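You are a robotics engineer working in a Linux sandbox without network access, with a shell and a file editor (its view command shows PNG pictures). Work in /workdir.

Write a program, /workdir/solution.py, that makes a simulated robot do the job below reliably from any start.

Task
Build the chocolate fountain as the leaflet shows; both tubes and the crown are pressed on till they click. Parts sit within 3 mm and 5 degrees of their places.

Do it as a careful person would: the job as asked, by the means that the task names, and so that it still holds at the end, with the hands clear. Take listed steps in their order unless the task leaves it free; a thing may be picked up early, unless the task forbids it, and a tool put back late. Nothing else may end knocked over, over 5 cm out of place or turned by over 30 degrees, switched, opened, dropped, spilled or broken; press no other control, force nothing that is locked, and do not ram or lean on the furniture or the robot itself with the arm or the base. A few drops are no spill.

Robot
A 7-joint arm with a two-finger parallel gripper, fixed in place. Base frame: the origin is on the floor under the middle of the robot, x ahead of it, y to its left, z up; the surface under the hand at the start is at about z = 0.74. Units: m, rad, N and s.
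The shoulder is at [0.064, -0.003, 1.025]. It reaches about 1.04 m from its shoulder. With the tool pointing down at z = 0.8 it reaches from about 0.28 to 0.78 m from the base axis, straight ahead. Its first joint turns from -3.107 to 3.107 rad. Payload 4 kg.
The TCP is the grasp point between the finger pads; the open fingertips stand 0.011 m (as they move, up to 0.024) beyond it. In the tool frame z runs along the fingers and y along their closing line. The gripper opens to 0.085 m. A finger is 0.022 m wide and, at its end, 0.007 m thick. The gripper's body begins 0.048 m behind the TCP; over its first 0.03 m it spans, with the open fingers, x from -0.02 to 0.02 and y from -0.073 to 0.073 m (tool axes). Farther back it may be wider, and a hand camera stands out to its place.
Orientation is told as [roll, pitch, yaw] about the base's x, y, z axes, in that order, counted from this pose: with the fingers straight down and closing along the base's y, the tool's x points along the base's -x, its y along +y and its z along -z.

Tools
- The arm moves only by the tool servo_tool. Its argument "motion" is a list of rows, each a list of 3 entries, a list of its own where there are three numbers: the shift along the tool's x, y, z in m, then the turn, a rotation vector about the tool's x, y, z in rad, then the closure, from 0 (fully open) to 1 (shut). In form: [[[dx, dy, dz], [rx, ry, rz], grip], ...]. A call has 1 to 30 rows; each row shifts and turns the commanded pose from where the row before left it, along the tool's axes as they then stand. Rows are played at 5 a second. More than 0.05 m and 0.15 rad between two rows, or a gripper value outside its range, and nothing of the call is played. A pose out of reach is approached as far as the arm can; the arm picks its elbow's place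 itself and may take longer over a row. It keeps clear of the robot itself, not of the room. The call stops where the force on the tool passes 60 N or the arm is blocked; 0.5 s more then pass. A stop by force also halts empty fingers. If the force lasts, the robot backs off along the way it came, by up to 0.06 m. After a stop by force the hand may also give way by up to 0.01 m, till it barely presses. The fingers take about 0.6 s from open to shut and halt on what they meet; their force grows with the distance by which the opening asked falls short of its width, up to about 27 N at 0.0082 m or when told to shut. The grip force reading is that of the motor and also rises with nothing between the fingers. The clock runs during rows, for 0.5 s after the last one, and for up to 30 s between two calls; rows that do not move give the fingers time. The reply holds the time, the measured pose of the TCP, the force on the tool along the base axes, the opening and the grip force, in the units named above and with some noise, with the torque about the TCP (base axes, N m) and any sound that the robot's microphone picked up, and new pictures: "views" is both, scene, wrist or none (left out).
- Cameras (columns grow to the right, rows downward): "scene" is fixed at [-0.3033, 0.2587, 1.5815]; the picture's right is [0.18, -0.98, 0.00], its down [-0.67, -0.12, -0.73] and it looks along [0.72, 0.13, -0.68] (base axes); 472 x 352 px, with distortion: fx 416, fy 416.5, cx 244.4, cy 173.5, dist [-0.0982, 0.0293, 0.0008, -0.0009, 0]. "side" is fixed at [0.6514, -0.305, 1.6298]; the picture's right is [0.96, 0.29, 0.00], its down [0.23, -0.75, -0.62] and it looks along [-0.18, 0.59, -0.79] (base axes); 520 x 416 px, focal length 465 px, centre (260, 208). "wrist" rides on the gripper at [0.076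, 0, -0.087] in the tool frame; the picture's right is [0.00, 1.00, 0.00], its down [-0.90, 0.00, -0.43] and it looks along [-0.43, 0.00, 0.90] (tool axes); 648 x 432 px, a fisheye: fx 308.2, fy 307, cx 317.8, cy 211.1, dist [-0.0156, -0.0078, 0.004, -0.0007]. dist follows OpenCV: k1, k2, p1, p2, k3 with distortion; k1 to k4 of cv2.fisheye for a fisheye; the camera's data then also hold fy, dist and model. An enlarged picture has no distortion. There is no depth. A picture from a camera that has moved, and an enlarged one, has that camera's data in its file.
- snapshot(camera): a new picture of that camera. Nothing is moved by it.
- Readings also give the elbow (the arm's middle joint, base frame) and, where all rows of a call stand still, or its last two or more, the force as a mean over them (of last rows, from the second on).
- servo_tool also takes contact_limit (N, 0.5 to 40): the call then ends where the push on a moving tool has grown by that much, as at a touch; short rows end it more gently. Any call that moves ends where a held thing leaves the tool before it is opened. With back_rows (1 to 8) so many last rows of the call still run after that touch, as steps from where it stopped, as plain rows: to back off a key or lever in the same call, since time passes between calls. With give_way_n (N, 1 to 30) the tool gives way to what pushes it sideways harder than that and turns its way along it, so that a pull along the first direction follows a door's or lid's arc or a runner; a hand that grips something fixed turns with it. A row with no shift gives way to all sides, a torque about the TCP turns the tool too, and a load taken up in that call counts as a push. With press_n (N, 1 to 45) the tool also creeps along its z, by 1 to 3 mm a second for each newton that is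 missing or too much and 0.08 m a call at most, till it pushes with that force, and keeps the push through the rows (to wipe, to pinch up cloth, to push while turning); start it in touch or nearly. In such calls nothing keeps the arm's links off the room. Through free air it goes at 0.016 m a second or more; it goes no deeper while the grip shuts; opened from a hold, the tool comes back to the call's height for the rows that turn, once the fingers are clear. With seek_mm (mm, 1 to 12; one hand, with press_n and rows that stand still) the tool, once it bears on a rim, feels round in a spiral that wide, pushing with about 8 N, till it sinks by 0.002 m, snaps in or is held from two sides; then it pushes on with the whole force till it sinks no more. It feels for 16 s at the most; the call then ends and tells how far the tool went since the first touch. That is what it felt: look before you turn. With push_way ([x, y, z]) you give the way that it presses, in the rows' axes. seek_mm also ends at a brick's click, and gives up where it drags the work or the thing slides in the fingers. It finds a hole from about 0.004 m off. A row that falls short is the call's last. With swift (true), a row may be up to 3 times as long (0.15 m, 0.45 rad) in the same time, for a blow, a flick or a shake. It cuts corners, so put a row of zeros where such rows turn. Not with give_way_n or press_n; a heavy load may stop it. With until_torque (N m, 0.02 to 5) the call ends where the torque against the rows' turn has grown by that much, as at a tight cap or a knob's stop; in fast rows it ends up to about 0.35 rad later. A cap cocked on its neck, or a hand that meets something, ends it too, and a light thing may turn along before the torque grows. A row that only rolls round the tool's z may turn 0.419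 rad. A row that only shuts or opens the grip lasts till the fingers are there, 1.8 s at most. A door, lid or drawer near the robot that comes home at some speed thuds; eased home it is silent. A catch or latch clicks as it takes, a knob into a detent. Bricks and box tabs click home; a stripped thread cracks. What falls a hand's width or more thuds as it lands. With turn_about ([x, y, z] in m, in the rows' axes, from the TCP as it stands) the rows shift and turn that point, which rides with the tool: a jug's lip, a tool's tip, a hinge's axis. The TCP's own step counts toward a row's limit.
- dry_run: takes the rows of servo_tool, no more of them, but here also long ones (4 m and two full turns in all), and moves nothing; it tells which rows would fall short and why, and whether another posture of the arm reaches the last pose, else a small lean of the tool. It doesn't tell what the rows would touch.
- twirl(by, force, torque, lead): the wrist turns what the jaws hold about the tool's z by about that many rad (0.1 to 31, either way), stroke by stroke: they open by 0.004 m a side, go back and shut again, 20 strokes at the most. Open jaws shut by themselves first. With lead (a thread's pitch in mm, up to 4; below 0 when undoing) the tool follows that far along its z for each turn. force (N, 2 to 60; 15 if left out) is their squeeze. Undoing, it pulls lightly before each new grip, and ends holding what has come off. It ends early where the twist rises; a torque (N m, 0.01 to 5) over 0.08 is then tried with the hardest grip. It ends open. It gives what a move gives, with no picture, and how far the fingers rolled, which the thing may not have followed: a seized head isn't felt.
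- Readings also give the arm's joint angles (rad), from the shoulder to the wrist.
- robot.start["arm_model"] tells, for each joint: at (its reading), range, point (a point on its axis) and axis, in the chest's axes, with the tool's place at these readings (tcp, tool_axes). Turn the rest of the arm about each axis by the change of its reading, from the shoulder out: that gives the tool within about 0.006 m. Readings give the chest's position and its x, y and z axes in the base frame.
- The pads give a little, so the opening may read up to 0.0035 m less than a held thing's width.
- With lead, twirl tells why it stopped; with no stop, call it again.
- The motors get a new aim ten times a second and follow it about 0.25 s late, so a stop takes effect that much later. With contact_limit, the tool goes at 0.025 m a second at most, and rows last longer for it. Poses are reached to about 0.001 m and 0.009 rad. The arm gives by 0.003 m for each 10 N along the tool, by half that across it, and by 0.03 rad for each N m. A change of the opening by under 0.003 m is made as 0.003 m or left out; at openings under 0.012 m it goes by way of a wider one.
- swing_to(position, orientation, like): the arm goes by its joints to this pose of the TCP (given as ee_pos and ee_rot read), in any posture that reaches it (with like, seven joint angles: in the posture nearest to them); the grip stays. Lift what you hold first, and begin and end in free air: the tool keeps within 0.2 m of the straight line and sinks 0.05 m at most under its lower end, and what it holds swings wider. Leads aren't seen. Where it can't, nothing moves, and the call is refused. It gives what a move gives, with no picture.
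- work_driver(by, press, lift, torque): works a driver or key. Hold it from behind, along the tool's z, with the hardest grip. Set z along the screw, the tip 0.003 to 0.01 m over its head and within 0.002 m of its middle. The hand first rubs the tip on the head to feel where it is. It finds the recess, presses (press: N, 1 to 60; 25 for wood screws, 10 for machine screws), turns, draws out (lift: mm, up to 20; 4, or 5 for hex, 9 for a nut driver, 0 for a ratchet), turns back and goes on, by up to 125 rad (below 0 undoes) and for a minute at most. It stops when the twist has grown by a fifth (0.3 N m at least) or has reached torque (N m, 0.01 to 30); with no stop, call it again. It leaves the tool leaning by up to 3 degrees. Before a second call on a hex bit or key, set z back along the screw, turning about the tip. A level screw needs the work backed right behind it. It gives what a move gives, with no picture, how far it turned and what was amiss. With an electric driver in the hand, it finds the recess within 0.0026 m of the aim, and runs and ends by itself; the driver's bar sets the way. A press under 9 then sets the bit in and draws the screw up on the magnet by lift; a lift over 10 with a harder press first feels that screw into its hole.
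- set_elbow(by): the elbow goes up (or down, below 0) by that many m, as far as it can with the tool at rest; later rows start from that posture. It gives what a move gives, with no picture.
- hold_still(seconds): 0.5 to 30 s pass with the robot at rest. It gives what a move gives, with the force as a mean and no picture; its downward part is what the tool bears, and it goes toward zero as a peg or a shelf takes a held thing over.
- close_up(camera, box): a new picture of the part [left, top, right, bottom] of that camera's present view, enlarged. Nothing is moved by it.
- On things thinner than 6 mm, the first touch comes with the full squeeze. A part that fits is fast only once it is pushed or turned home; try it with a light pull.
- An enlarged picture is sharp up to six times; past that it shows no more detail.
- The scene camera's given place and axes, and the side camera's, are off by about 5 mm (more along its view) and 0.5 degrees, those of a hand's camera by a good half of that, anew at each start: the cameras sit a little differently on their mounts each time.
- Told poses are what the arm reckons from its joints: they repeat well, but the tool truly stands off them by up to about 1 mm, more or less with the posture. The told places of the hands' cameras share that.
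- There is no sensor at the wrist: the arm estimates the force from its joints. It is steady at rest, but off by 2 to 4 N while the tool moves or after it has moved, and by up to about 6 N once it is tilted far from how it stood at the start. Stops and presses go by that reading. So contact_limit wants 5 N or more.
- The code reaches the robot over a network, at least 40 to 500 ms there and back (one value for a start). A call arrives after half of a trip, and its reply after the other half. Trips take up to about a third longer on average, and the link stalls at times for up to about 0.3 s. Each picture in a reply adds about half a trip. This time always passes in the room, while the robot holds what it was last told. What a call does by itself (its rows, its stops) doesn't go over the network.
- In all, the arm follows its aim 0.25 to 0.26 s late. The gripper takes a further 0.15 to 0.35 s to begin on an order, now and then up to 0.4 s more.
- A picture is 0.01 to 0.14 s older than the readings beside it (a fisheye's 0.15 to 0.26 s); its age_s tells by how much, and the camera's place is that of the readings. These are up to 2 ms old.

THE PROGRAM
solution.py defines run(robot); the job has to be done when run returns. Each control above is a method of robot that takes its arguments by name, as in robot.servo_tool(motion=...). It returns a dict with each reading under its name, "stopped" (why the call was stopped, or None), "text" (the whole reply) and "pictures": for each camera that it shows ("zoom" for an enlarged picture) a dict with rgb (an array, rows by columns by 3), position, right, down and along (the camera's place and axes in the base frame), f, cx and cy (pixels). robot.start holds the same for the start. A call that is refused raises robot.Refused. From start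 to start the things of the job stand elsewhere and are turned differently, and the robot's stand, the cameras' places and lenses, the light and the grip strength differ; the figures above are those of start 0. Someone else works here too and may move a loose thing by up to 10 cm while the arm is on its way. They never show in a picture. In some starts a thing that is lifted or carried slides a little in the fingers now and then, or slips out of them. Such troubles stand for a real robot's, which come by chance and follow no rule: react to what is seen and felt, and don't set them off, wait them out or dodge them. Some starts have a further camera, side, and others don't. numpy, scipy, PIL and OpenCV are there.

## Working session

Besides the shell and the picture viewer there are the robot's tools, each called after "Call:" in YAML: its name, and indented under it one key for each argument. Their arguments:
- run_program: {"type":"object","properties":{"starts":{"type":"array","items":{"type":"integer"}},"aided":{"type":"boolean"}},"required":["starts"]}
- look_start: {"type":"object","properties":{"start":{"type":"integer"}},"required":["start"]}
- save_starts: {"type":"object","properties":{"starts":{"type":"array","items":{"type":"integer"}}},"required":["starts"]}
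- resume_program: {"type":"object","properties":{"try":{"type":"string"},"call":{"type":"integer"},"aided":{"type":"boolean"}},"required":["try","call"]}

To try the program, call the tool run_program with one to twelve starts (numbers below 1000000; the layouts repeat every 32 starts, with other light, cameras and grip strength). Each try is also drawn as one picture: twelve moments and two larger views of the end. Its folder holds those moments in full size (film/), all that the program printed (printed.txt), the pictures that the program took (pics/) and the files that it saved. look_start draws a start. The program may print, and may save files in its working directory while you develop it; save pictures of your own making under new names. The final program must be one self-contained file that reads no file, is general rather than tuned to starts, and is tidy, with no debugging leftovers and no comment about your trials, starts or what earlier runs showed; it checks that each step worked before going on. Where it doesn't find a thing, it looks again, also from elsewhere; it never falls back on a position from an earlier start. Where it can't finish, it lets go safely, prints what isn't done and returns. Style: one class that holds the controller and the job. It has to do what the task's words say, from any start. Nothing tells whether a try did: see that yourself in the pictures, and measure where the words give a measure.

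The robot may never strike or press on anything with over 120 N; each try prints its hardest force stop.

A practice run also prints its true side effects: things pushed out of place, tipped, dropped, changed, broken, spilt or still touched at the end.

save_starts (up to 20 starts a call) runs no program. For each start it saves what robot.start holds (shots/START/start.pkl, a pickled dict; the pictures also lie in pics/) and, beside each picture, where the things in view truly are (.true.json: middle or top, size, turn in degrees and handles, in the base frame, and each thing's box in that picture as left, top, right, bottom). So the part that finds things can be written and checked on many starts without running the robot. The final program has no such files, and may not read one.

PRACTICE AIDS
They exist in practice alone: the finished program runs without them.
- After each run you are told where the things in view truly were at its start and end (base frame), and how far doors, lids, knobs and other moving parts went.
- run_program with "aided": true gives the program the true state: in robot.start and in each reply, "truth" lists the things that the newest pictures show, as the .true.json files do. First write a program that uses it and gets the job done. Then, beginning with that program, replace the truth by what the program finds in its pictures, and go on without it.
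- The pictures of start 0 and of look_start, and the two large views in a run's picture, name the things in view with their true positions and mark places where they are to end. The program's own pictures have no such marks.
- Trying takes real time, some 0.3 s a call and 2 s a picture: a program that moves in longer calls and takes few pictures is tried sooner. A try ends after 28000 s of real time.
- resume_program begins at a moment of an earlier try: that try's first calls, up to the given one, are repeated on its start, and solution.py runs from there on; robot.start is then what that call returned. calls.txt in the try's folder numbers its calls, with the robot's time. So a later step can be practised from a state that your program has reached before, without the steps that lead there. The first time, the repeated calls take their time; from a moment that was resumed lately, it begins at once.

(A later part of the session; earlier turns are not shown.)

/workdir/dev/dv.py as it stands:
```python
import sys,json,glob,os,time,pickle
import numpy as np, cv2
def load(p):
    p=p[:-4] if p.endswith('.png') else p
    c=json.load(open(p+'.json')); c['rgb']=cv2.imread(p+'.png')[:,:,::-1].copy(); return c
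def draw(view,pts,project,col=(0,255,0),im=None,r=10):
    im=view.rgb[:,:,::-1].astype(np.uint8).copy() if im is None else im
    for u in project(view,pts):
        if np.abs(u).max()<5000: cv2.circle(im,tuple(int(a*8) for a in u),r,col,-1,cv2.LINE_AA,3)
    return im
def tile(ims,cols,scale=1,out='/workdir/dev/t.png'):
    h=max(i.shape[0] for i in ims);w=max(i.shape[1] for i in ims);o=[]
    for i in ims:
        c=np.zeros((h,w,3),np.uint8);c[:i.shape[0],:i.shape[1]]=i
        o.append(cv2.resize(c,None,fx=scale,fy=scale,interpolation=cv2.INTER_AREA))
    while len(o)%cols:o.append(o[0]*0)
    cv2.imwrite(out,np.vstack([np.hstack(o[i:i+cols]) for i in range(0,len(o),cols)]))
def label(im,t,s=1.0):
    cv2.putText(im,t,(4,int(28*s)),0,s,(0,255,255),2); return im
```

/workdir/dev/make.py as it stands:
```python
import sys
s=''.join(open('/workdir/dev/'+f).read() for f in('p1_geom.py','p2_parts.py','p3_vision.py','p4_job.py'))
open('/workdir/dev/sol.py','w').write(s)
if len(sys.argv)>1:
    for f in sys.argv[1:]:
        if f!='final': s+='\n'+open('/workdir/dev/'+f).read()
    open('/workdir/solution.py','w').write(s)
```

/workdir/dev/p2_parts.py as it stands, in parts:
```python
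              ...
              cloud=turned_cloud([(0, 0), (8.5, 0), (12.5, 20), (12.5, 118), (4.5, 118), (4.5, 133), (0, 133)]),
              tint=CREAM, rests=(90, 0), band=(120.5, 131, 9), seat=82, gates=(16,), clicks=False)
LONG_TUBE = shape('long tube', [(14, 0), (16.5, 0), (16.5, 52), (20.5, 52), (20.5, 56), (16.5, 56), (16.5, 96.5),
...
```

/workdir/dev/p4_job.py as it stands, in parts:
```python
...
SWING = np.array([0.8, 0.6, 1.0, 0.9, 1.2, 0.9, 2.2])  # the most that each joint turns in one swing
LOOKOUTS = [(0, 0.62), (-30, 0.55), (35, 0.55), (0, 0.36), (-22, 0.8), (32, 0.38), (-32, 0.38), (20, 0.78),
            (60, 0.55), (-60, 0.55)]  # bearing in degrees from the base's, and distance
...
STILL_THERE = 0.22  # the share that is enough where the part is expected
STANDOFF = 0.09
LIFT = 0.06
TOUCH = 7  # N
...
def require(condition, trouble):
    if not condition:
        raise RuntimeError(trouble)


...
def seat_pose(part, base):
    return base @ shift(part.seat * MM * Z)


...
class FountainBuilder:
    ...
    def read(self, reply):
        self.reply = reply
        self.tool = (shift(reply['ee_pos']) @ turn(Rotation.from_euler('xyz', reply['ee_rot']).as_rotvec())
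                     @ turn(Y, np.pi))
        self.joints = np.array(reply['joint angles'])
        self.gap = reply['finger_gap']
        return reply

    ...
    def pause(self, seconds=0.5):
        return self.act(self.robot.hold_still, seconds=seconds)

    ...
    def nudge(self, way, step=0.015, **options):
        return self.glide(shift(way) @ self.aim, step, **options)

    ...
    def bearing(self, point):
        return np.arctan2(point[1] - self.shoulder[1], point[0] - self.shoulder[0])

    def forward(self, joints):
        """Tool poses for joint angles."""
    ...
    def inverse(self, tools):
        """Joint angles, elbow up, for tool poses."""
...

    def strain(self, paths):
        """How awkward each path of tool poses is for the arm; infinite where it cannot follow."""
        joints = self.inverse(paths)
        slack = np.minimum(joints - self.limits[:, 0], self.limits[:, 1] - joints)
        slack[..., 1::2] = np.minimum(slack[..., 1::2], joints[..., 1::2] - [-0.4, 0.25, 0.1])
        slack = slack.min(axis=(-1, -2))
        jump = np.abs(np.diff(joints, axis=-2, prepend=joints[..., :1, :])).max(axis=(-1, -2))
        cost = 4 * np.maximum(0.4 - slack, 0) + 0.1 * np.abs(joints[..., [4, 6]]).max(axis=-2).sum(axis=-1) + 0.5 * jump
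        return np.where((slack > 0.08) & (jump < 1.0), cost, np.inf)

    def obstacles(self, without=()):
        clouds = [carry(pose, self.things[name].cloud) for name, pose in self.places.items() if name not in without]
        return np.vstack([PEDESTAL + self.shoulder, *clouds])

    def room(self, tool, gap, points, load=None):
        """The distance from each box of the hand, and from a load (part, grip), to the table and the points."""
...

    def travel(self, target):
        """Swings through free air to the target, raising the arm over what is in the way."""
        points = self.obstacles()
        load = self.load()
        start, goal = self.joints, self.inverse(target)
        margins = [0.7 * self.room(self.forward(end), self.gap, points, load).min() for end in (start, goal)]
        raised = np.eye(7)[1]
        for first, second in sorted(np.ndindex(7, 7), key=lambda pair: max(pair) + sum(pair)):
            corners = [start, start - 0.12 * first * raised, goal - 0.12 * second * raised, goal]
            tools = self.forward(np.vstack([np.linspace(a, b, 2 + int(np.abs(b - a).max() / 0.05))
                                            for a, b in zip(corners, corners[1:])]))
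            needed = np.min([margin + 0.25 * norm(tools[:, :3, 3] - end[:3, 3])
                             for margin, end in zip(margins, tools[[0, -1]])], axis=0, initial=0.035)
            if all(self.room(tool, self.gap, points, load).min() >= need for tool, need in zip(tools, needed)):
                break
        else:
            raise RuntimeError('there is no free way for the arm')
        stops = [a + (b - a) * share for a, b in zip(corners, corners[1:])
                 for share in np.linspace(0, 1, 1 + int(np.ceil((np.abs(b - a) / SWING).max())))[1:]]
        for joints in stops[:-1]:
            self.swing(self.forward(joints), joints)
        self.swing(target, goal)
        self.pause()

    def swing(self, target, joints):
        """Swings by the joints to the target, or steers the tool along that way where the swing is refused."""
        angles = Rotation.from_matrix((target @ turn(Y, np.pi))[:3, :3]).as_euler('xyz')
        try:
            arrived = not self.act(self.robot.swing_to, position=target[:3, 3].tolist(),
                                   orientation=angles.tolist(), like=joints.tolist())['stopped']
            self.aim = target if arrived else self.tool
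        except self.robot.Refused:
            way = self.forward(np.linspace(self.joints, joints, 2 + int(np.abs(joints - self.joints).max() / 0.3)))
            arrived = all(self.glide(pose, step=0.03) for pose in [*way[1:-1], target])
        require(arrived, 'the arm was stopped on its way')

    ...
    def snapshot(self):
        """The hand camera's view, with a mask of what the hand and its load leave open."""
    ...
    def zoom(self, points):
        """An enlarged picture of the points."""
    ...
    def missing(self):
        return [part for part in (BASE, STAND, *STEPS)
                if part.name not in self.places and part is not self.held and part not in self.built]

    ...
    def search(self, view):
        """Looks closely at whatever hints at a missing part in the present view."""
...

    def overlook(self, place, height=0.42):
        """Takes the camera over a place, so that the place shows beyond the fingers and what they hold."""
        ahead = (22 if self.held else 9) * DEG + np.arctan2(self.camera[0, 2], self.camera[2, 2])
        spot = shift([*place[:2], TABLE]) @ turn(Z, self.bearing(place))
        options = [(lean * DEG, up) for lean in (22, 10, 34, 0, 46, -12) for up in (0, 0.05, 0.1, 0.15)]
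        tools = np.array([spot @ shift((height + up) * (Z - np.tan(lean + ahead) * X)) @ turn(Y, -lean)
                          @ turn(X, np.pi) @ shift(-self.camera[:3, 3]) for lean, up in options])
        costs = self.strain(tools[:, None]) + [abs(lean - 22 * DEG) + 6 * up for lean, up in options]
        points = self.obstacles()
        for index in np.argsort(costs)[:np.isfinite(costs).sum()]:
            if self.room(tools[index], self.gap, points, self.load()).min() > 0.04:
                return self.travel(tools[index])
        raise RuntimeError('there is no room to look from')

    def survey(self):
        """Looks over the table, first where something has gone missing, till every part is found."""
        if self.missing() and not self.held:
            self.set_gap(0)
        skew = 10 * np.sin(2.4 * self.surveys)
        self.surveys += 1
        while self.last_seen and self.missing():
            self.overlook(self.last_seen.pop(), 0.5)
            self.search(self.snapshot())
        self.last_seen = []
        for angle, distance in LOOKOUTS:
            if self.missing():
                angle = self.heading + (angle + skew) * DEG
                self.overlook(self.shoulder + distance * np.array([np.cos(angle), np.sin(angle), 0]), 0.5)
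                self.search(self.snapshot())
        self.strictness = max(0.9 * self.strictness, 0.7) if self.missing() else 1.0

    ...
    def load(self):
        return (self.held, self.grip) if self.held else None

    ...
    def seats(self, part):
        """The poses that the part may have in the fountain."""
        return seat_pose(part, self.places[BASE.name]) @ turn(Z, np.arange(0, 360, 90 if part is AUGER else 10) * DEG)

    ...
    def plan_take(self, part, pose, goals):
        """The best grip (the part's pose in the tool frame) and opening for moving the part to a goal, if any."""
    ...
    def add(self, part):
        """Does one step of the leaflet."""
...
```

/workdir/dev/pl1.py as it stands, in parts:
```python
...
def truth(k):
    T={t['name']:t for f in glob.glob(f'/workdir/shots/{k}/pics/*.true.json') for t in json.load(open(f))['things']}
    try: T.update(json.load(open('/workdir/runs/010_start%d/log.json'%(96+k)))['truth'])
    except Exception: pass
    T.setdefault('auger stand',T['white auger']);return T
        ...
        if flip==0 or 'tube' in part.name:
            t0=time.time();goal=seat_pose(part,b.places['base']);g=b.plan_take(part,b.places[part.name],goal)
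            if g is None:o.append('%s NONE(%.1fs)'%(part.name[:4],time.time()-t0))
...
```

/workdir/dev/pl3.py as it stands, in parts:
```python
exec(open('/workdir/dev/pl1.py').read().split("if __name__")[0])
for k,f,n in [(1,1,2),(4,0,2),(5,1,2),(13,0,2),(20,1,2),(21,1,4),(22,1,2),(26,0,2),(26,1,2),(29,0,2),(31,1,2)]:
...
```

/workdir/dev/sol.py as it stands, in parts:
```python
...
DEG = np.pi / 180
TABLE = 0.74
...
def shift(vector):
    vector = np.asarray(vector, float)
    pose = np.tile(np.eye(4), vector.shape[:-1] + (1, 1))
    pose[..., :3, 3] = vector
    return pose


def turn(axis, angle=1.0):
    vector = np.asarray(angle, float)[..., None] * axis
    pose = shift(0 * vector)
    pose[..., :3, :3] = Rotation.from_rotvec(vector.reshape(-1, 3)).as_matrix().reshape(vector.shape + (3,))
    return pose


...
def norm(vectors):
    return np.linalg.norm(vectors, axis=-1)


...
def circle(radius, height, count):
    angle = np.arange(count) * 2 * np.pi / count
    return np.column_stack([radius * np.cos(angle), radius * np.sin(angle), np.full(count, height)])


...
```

View /workdir/dev/t.png

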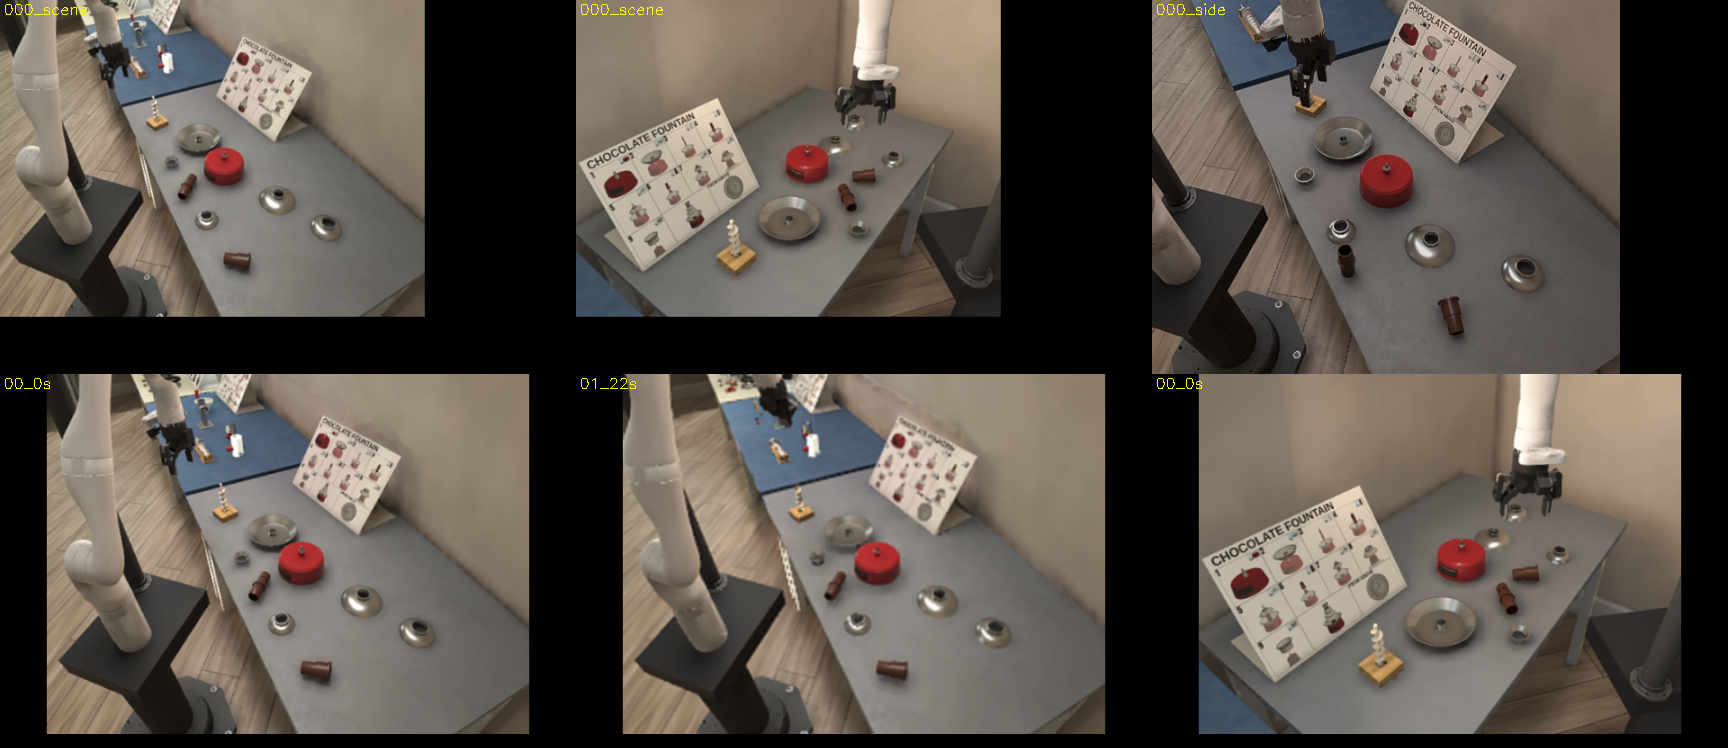

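```bash
cd /workdir && grep -h "REFUSED" runs/0[12]*_start*/log.txt | sed -e "s/.*'like'://" | cut -c1-150; grep -A4 "REFUSED" runs/023_start2/log.txt | cut -c1-120 | tail -4; cat > dev/d7.py <<'EOF'
import sys; sys.path.insert(0,'/workdir/dev')
from pl1 import *
print([round(float(np.arctan2(truth(k)['white auger']['centre'][1]+.003,truth(k)['white auger']['centre'][0]-.064)),2) for k in range(32)])
print([round(float(np.arctan2(truth(k)['steel crown']['centre'][1]+.003,truth(k)['steel crown']['centre'][0]-.064)),2) for k in range(32)])
ims=[]
for k,c in((0,'side'),(2,'scene'),(4,'scene'),(1,'scene'),(13,'scene'),(27,'scene')):
    p=load(glob.glob(f'/workdir/shots/{k}/pics/*{c}.png')[0]); R=np.array([p['right'],p['down'],p['along']]); im=p['rgb'][:,:,::-1].copy()
    K=np.array([[p['f'],0,p['cx']],[0,p.get('fy') or p['f'],p['cy']],[0,0,1]])
    for xy,col in(((-0.06,0.15),(0,255,0)),((-0.1,0.1),(0,0,255)),((-0.03,0.12),(255,0,0))):
        P=np.array([[*xy,z] for z in np.arange(.74,1.6,.05)]); q=(P-p['position'])@R.T
        u=cv2.projectPoints(q[q[:,2]>.1],np.zeros(3),np.zeros(3),K,np.array(p.get('dist') or [0]*5,float))[0][:,0]
        for a in u:
            if abs(a).max()<2000: cv2.circle(im,tuple(int(x) for x in a),2,col,-1)
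    ims.append(im)
tile(ims,3)
EOF
python dev/d7.py
```

```text
  #22 swing_to REFUSED it found no way there; nothing moved
 [1.619, 0.097, 0.0, 1.592, 0.0, 0.999, -0.001]} [1.059, 0.096, 0.059, 1.592, -0.009, 1.002, 0.005]
 [2.23, 0.097, 0.0, 1.592, 0.0, 0.999, -0.001]} [1.592, 0.611, -0.058, 0.845, 0.038, 1.234, -0.016]
 [1.416, 0.151, -0.826, 1.73, 0.408, 1.142, -0.33]} [1.213, 0.543, -1.653, 1.564, 0.815, 1.253, -0.66]
 [1.619, 0.097, 0.0, 1.592, 0.0, 0.999, -0.001]} [0.923, 0.098, -0.093, 1.593, 0.014, 0.997, -0.012]
 [2.23, 0.097, 0.0, 1.592, 0.0, 0.999, -0.001]} [1.593, 0.616, -0.052, 0.834, 0.035, 1.243, -0.017]
 [1.414, 0.15, -0.828, 1.732, 0.406, 1.139, -0.328]} [1.208, 0.541, -1.655, 1.567, 0.812, 1.246, -0.656]
 [1.619, 0.097, 0.0, 1.592, 0.0, 0.999, -0.001]} [1.007, 0.094, 0.002, 1.597, 0.0, 0.995, 0.0]
 [2.23, 0.097, 0.0, 1.592, 0.0, 0.999, -0.001]} [1.611, 0.611, -0.017, 0.843, 0.017, 1.237, -0.009]
 [1.413, 0.151, -0.826, 1.733, 0.405, 1.138, -0.327]} [1.206, 0.543, -1.653, 1.569, 0.81, 1.244, -0.653]
 [1.619, 0.097, 0.0, 1.592, 0.0, 0.999, -0.001]} [0.956, 0.099, -0.054, 1.592, 0.005, 0.998, -0.007]
 [1.813, 0.078, 0.0, 1.578, 0.001, 1.102, -0.003]} [1.429, 0.387, -0.059, 1.114, 0.038, 1.257, -0.017]
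 [1.55, 0.082, 0.0, 1.571, -0.001, 1.105, 0.004]} [0.995, 0.082, 0.014, 1.569, -0.002, 1.108, 0.009]
 [1.55, 0.082, 0.0, 1.571, -0.001, 1.105, 0.004]} [0.956, 0.084, -0.024, 1.566, 0.002, 1.108, 0.01]
 [1.72, 0.248, 0.0, 1.37, -0.001, 1.139, 0.002]} [1.651, 0.37, -0.106, 1.23, 0.038, 1.543, 1.391]
 [1.838, 0.248, 0.0, 1.37, -0.001, 1.139, 0.002]} [1.66, 0.339, -0.089, 1.264, 0.031, 1.429, 0.984]
 [1.546, 0.248, 0.0, 1.37, -0.001, 1.139, 0.002]} [1.66, 0.339, -0.089, 1.264, 0.031, 1.429, 0.984]
  #20 27.4 servo  5x d[  -2.  -130.1   -1.1] r16.2 -> p[199.3, 443.0, 1132.1] f[1.7, 1.5, 2.1] gap 0.0 gf 23  
  #21 29.4 servo  5x d[  -3.4 -132.    -1.2] r16.2 -> p[69.0, 463.1, 1131.5] f[1.9, -0.5, 0.9] gap 0.0 gf 23  
>>>>search 
  #24 32.4 swing [ 0.94 -0.03 -0.    1.59 -0.    1.4   0.  ] dq0.06 -> p[271.4, 287.6, 1142.3] f[2.4, -0.3, 1.2] gap 0.0
[1.46, 1.3, 1.56, 1.48, 1.6, 1.43, 1.41, 1.58, 1.62, 1.34, 1.45, 1.52, 1.38, 1.39, 1.51, 0.69, 1.5, 1.28, 1.47, 1.32, 1.39, 1.47, 1.4, 1.71, 1.59, 1.4, 1.35, 1.4, 1.63, 1.42, 1.53, 0.75]
[1.1, 1.02, 1.44, 0.9, 1.19, 0.8, 1.53, 0.78, 1.17, 1.12, 1.59, 1.17, 0.51, 1.34, 0.81, 0.26, 0.91, 1.32, 1.26, 0.66, 0.4, 0.85, 1.08, 1.22, 1.65, 1.29, 0.91, 1.56, 1.38, 0.41, 0.33, 0.23]
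```

View /workdir/dev/t.png

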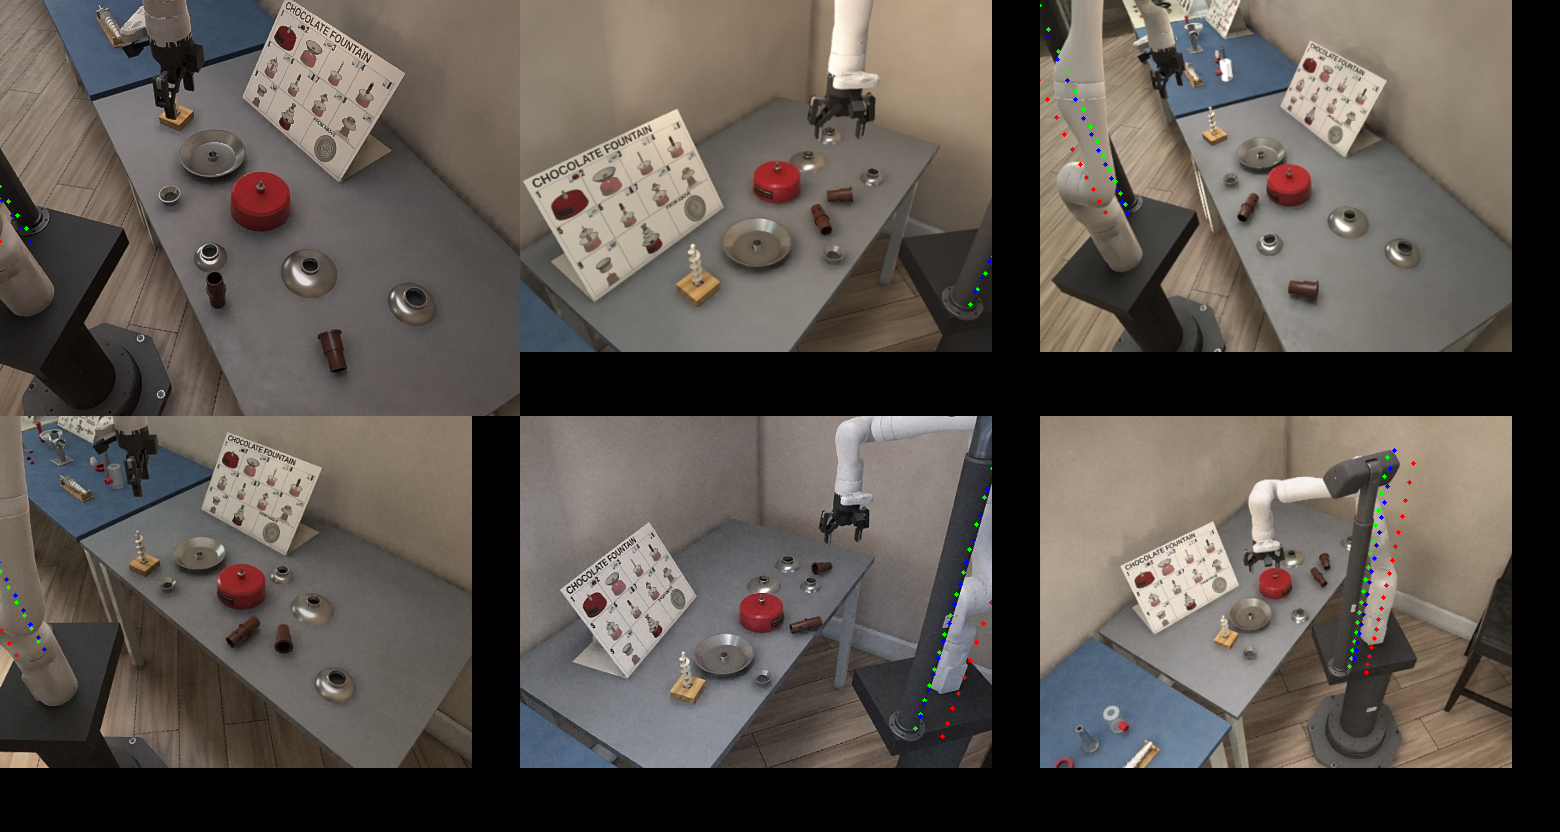

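```bash
cd /workdir && cat > dev/d8.py <<'EOF'
import sys; sys.path.insert(0,'/workdir/dev')
from pl1 import *
import re
S=set()
for f in glob.glob('/workdir/runs/0[12]*_start*/log.txt'):
    for l in open(f):
        m=re.search(r'swing \[([^\]]*)\] dq([\d.]+)',l)
        if m:
            q=np.array(m.group(1).split(),float)
            if q[0]>1.33:S.add((round(q[0],2),round(q[1],2),round(q[3],2),float(m.group(2))))
print([tuple(map(float,s)) for s in sorted(S)])
for k in (4,25,16):
    s=pickle.load(open(f'/workdir/shots/{k}/start.pkl','rb'));print(s['joint angles'],s['elbow'])
# auger: closing direction in the auger's frame, turn at closing
for r in ('016_start0','016_start2','023_start1','023_start2','023_start3','023_start4'):
    L=[l for l in open(f'/workdir/runs/{r}/log.txt') if 'zoom auger score' in l]
    a=[l for l in L if 'measure' in l][-1]; b=[l for l in L if 'check_grip' in l][0]
    ya,yb=[float(re.search(r'yaw (\S+) \(#',x).group(1)) for x in (a,b)]; n=int(re.search(r'#(\d+)',b).group(1))
    P=np.array(re.search(r'at \[([^\]]*)',b).group(1).split(),float)/1e3
    cs=[json.load(open(j)) for j in sorted(glob.glob(f'/workdir/runs/{r}/pics/*zoom.json'))]
    c=[c for c in cs if norm(np.array(c['position'][:2])-P[:2])<.13 and c['position'][2]<1.06][-1]
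    az=np.degrees(np.arctan2(c['right'][1],c['right'][0])); print(r,'before',ya,'after',yb,'closing az rel before %.1f after %.1f'%((az-ya)%180,(az-yb)%180),'fit yaw',re.search(r'yaw (\S+) ERR',b).group(1))
EOF
python dev/d8.py
```

```text
[(1.34, 0.08, 1.57, 0.05), (1.35, 0.52, 1.24, 0.02), (1.36, 0.22, 1.4, 0.02), (1.36, 0.27, 1.6, 0.03), (1.36, 0.27, 1.6, 0.05), (1.36, 0.73, 1.02, 0.03), (1.36, 0.73, 1.03, 0.03), (1.36, 0.87, 1.12, 0.03), (1.36, 0.87, 1.12, 0.04), (1.37, 0.08, 1.58, 0.01), (1.37, 0.62, 1.21, 0.02), (1.37, 0.86, 1.21, 0.01), (1.38, 0.08, 1.58, 0.12), (1.38, 0.62, 1.23, 0.01), (1.4, 0.08, 1.58, 0.08), (1.4, 0.77, 1.58, 0.01), (1.41, 0.24, 1.32, 0.0), (1.41, 0.6, 1.32, 0.01), (1.42, 0.13, 1.69, 0.04), (1.42, 0.71, 1.07, 0.02), (1.43, 0.58, 1.08, 0.01), (1.43, 0.7, 1.08, 0.02), (1.45, 0.28, 1.59, 0.04), (1.45, 0.36, 1.51, 0.04), (1.45, 0.39, 1.11, 0.03), (1.45, 0.68, 1.08, 0.05), (1.45, 0.7, 1.06, 0.05), (1.48, 0.17, 1.74, 0.0), (1.48, 0.48, 1.44, 0.0), (1.48, 0.75, 1.18, 0.01), (1.49, 0.75, 1.19, 0.01), (1.51, 0.48, 1.89, 0.02), (1.52, 0.08, 1.58, 0.08), (1.53, 0.62, 1.51, 0.01), (1.53, 0.62, 1.52, 0.01), (1.55, 0.6, 1.08, 0.03), (1.55, 0.6, 1.08, 0.04), (1.55, 0.87, 0.74, 0.04), (1.55, 0.87, 0.75, 0.03), (1.59, 0.19, 1.71, 0.01), (1.6, 0.08, 1.58, 0.09), (1.6, 0.59, 1.25, 0.02), (1.62, -0.24, 1.9, 0.05), (1.62, -0.24, 1.9, 0.06), (1.62, -0.24, 1.9, 0.07), (1.62, 0.61, 0.84, 0.02), (1.62, 0.61, 0.84, 0.05), (1.62, 0.61, 0.84, 0.06), (1.64, 0.54, 1.96, 0.01), (1.66, 0.08, 1.58, 0.11), (1.77, 0.64, 1.92, 0.04), (1.77, 0.64, 1.93, 0.05), (1.79, 0.76, 0.9, 0.02), (1.8, 0.69, 0.78, 0.03), (1.86, 0.93, 0.97, 0.02)]
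[1.663, 0.408, -0.084, 1.473, 0.035, 1.26, 1.391] [0.0499, 0.166, 1.411]
[1.705, 0.162, -0.009, 1.532, 0.002, 1.447, 1.428] [0.0561, 0.0679, 1.4399]
[1.384, 0.312, -0.019, 1.351, 0.003, 1.478, 1.74] [0.089, 0.1258, 1.4248]
016_start0 before -13.0 after -13.0 closing az rel before 9.9 after 9.9 fit yaw -13.0
016_start2 before -50.0 after -50.0 closing az rel before 49.9 after 49.9 fit yaw -50.1
023_start1 before -33.0 after -33.0 closing az rel before 87.9 after 87.9 fit yaw -32.7
023_start2 before -50.0 after -50.0 closing az rel before 49.6 after 49.6 fit yaw -50.2
023_start3 before -7.0 after 1.0 closing az rel before 0.2 after 172.2 fit yaw -6.7
023_start4 before -32.0 after -31.0 closing az rel before 30.4 after 29.4 fit yaw -31.6
```

```bash
cd /workdir && python - <<'EOF'
p='/workdir/dev/p4_job.py'; s=open(p).read()
def rep(a,b):
    global s
    assert s.count(a)==1,(s.count(a),a)
    s=s.replace(a,b)
rep("""STANDOFF = 0.09
""","""HEAD_BEARING, HEAD_HEIGHT = 1.42, 1.395  # beyond this bearing, the forearm has to stay under the robot's head
STANDOFF = 0.09
""")
rep('''    def strain(self, paths):
''','''    def meets_head(self, joints):
        forearm = (self.shoulder[2] + self.links[0] * np.cos(joints[..., 1])
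                   + self.links[1] / 2 * np.cos(joints[..., 1] + joints[..., 3]))
        return (joints[..., 0] > HEAD_BEARING) & (forearm > HEAD_HEIGHT)

    def strain(self, paths):
''')
rep("np.where((slack > 0.08) & (jump < 1.0), cost, np.inf)","np.where((slack > 0.08) & (jump < 1.0) & ~self.meets_head(joints).any(axis=-1), cost, np.inf)")
a=s.index("    def travel(self"); b=s.index("    def swing(self")
s=s[:a]+'''    def route(self, goal):
        """Postures that lead to the goal posture with the arm raised over what is in the way, if there are any."""
        points, load, start = self.obstacles(), self.load(), self.joints
        margins = [0.7 * self.room(self.forward(end), self.gap, points, load).min() for end in (start, goal)]
        raised = 0.12 * np.eye(7)[1]
        for first, second in sorted(np.ndindex(7, 7), key=lambda pair: max(pair) + sum(pair)):
            corners = [start, start - first * raised, goal - second * raised, goal]
            if (first and self.meets_head(corners[1])) or (second and self.meets_head(corners[2])):
                continue
            tools = self.forward(np.vstack([np.linspace(a, b, 2 + int(np.abs(b - a).max() / 0.05))
                                            for a, b in zip(corners, corners[1:])]))
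            needed = np.min([margin + 0.25 * norm(tools[:, :3, 3] - end[:3, 3])
                             for margin, end in zip(margins, tools[[0, -1]])], axis=0, initial=0.035)
            if all(self.room(tool, self.gap, points, load).min() >= need for tool, need in zip(tools, needed)):
                return [a + (b - a) * share for a, b in zip(corners, corners[1:])
                        for share in np.linspace(0, 1, 1 + int(np.ceil((np.abs(b - a) / SWING).max())))[1:]]
        return None

    def travel(self, target):
        """Swings through free air to the target, rising first where there is no other way."""
        goal = self.inverse(target)
        stops = self.route(goal)
        while stops is None:
            require(self.tool[2, 3] < TABLE + 0.36 and self.nudge(0.07 * Z), 'there is no free way for the arm')
            stops = self.route(goal)
        for joints in stops[:-1]:
            self.swing(self.forward(joints), joints)
        self.swing(target, goal)
        self.pause()

'''+s[b:]
rep("for up in (0, 0.05, 0.1, 0.15)]","for up in (0, 0.05, -0.05, 0.1, -0.1, 0.15)]")
rep("+ 6 * up for lean","+ 6 * abs(up) for lean")
rep("""        while self.last_seen and self.missing():
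            self.overlook(self.last_seen.pop(), 0.5)
            self.search(self.snapshot())
        self.last_seen = []
        for angle, distance in LOOKOUTS:
            if self.missing():
                angle = self.heading + (angle + skew) * DEG
                self.overlook(self.shoulder + distance * np.array([np.cos(angle), np.sin(angle), 0]), 0.5)
                self.search(self.snapshot())
""","""        while self.last_seen:
            self.look_for_missing(self.last_seen.pop())
        for angle, distance in LOOKOUTS:
            angle = self.heading + (angle + skew) * DEG
            self.look_for_missing(self.shoulder + distance * np.array([np.cos(angle), np.sin(angle), 0]))
""")
a=s.index("    def overlook(self"); b=s.index("    def survey(self")
s=s[:a]+'''    def viewpoint(self, place, height):
        """A tool pose, if any, from which the place shows beyond the fingers and what they hold."""
        ahead = (22 if self.held else 9) * DEG + np.arctan2(self.camera[0, 2], self.camera[2, 2])
        spot = shift([*place[:2], TABLE]) @ turn(Z, self.bearing(place))
        options = [(lean * DEG, up) for lean in (22, 10, 34, 0, 46, -12) for up in (0, 0.05, -0.05, 0.1, -0.1, 0.15)]
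        tools = np.array([spot @ shift((height + up) * (Z - np.tan(lean + ahead) * X)) @ turn(Y, -lean)
                          @ turn(X, np.pi) @ shift(-self.camera[:3, 3]) for lean, up in options])
        costs = self.strain(tools[:, None]) + [abs(lean - 22 * DEG) + 6 * abs(up) for lean, up in options]
        points = self.obstacles()
        return next((tool for tool in tools[np.argsort(costs)[:np.isfinite(costs).sum()]]
                     if self.room(tool, self.gap, points, self.load()).min() > 0.04), None)

    def overlook(self, place, height=0.42):
        tool = self.viewpoint(place, height)
        require(tool is not None, 'there is no room to look from')
        self.travel(tool)

    def look_for_missing(self, place):
        if self.missing() and self.bearing(place) < 2.0 and self.viewpoint(place, 0.5) is not None:
            self.overlook(place, 0.5)
            self.search(self.snapshot())

'''+s[b:]
open(p,'w').write(s)
p='/workdir/dev/p2_parts.py'; s=open(p).read()
rep("band=(120.5, 131, 9)","band=(122, 131, 9)")
open(p,'w').write(s)
p='/workdir/dev/pl1.py'; s=open(p).read()
rep("goal=seat_pose(part,b.places['base']);g=b.plan_take(part,b.places[part.name],goal)","g=b.plan_take(part,b.places[part.name],b.seats(part))")
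open(p,'w').write(s)
EOF
python dev/make.py tail.py; (timeout 500 python dev/pl1.py 0 16 > dev/pl_a.txt 2>&1 &  timeout 500 python dev/pl1.py 16 32 > dev/pl_b.txt 2>&1; wait); cat dev/pl_a.txt dev/pl_b.txt | sed -e 's/  */ /g'
```

```text
0 ba -0 | au -0 | lo 40 | la 40 | st -80 | me 40 | sm -0 | cr -0 // lo 40 | st -50
1 ba -0 | au -0 | lo -80 | la 40 | st -60 | me 45 | sm 5 | cr -0 // lo -85 roll10 | st -50
2 ba -0 | au 15 | lo -75 | la 40 | st 90 | me 40 | sm -0 | cr 5 // lo 50 | st -90
3 ba -0 | au 10 | lo 45 | la 40 | st -65 | me 45 | sm 10 | cr 10 // lo 65 | st -50
4 ba -0 | au -0 | lo 85 roll20 | la 40 | st -90 | me 45 | sm 0 | cr 0 // lo -75 roll-10 | st 75
5 ba 0 | au -0 | lo -50 | la 40 | st 65 | me 45 | sm -0 | cr 0 // lo 60n roll-20 | st 55
6 ba -0 | au 5 | lo 45 | la 40 | st 80 | me 45 | sm 0 | cr 0 // lo 45 | st -90
7 ba -0 | au 0 | lo 55 | la 40 | st 60 | me 45 | sm 5 | cr 0 // lo -85 | st 55
8 ba -0 | au 0 | lo 45 | la 40 | st -50 | me 45 | sm 0 | cr -0 // lo 40 | st -65
9 ba -0 | au 5 | lo -65 | la 40 | st 60 | me 45 | sm 0 | cr 5 // lo -45 | st -80 roll10
10 ba -0 | au 20 | lo 55 | la 40 | st -85 | me 45 | sm -0 | cr 5 // lo -85 | st 80
11 ba 10 | au 5 | lo -80 | la 40 | st 85 | me 45 | sm -0 | cr 5 // lo 70 | st -85
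12 ba 0 | au 10 | lo -75 roll10 | la 40 | st 80 | me 45 | sm -0 | cr -0 // lo -50 | st -85
13 ba -0 | au 10 | lo 80n roll30 | la 40 | st -60 | me 45 | sm 0 | cr -0 // lo -85 | st -50
14 ba -0 | au 0 | lo -85 | la 40 | st -85 | me 45 | sm 0 | cr 5 // lo -65 | st 80
15 ba -0 | au 5 | lo -75 | la 40 | st -70 | me 45 | sm -0 | cr 0 // lo -80 | st 55
16 ba 0 | au 10 | lo -80 | la 40 | st -75 | me 45 | sm 10 | cr 10 // lo 45 | st 95
17 ba -0 | au 10 | lo 80 | la 40 | st 55 | me 45 | sm 5 | cr 5 // lo -85 | st -60
18 ba -0 | au -0 | lo -65 | la -40 | st -65 | me 40 | sm 0 | cr 5 // lo -80 roll10 | st -90 roll-10
19 ba 5 | au 10 | lo 85 | la 40 | st 95 | me 40 | sm 10 | cr 10 // lo -70 | st -75
20 ba -0 | au 5 | lo -55 | la 40 | st 60 | me 45 | sm 5 | cr 5 // long NONE(0.3s) | st -50
21 ba -0 | au 0 | lo -65 | la 40 | st -70 | me 45 | sm 0 | cr 5 // lo -55 | step NONE(0.3s)
22 ba -0 | au -0 | lo -50 | la 40 | st 60 | me 40 | sm 0 | cr -0 // lo -85 roll10 | st 65
23 ba -0 | au 0 | lo 75 | la 40 | st 100 | me 45 | sm -0 | cr -5 // lo -80 | st -75
24 ba -0 | au 10 | lo 70 | la 40 | st -90 | me 45 | sm -0 | cr -0 // lo -80 | st 65
25 ba -0 | au 5 | lo 65 | la 40 | st 85 | me 45 | sm 5 | cr 5 // lo -80 | st -80
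26 ba -0 | au 5 | lo -85n roll-30 | la 40 | st 55 | me 45 | sm 30 | cr 5 // lo -70 roll20 | st -85
27 ba -0 | au -0 | lo -90 | la 40 | st -90 | me 45 | sm -10 | cr 0 // lo 60 roll10 | st 70
28 ba -0 | au -0 | lo -50 | la 40 | st 65 | me 45 | sm -15 | cr 5 // lo -85 | st 55
29 ba -0 | au -0 | lo 75n roll20 | la 40 | st -75 | me 45 | sm -0 | cr -0 // lo 45 | st 95
30 ba 0 | au 0 | lo 60 | la 40 | st 75 | me 45 | sm -10 | cr -0 // lo -85 | st -85
31 ba -0 | au 10 | lo 50 | la 40 | st -90 | me -45 | sm 0 | cr 5 // lo -90 roll10 | st 65
```

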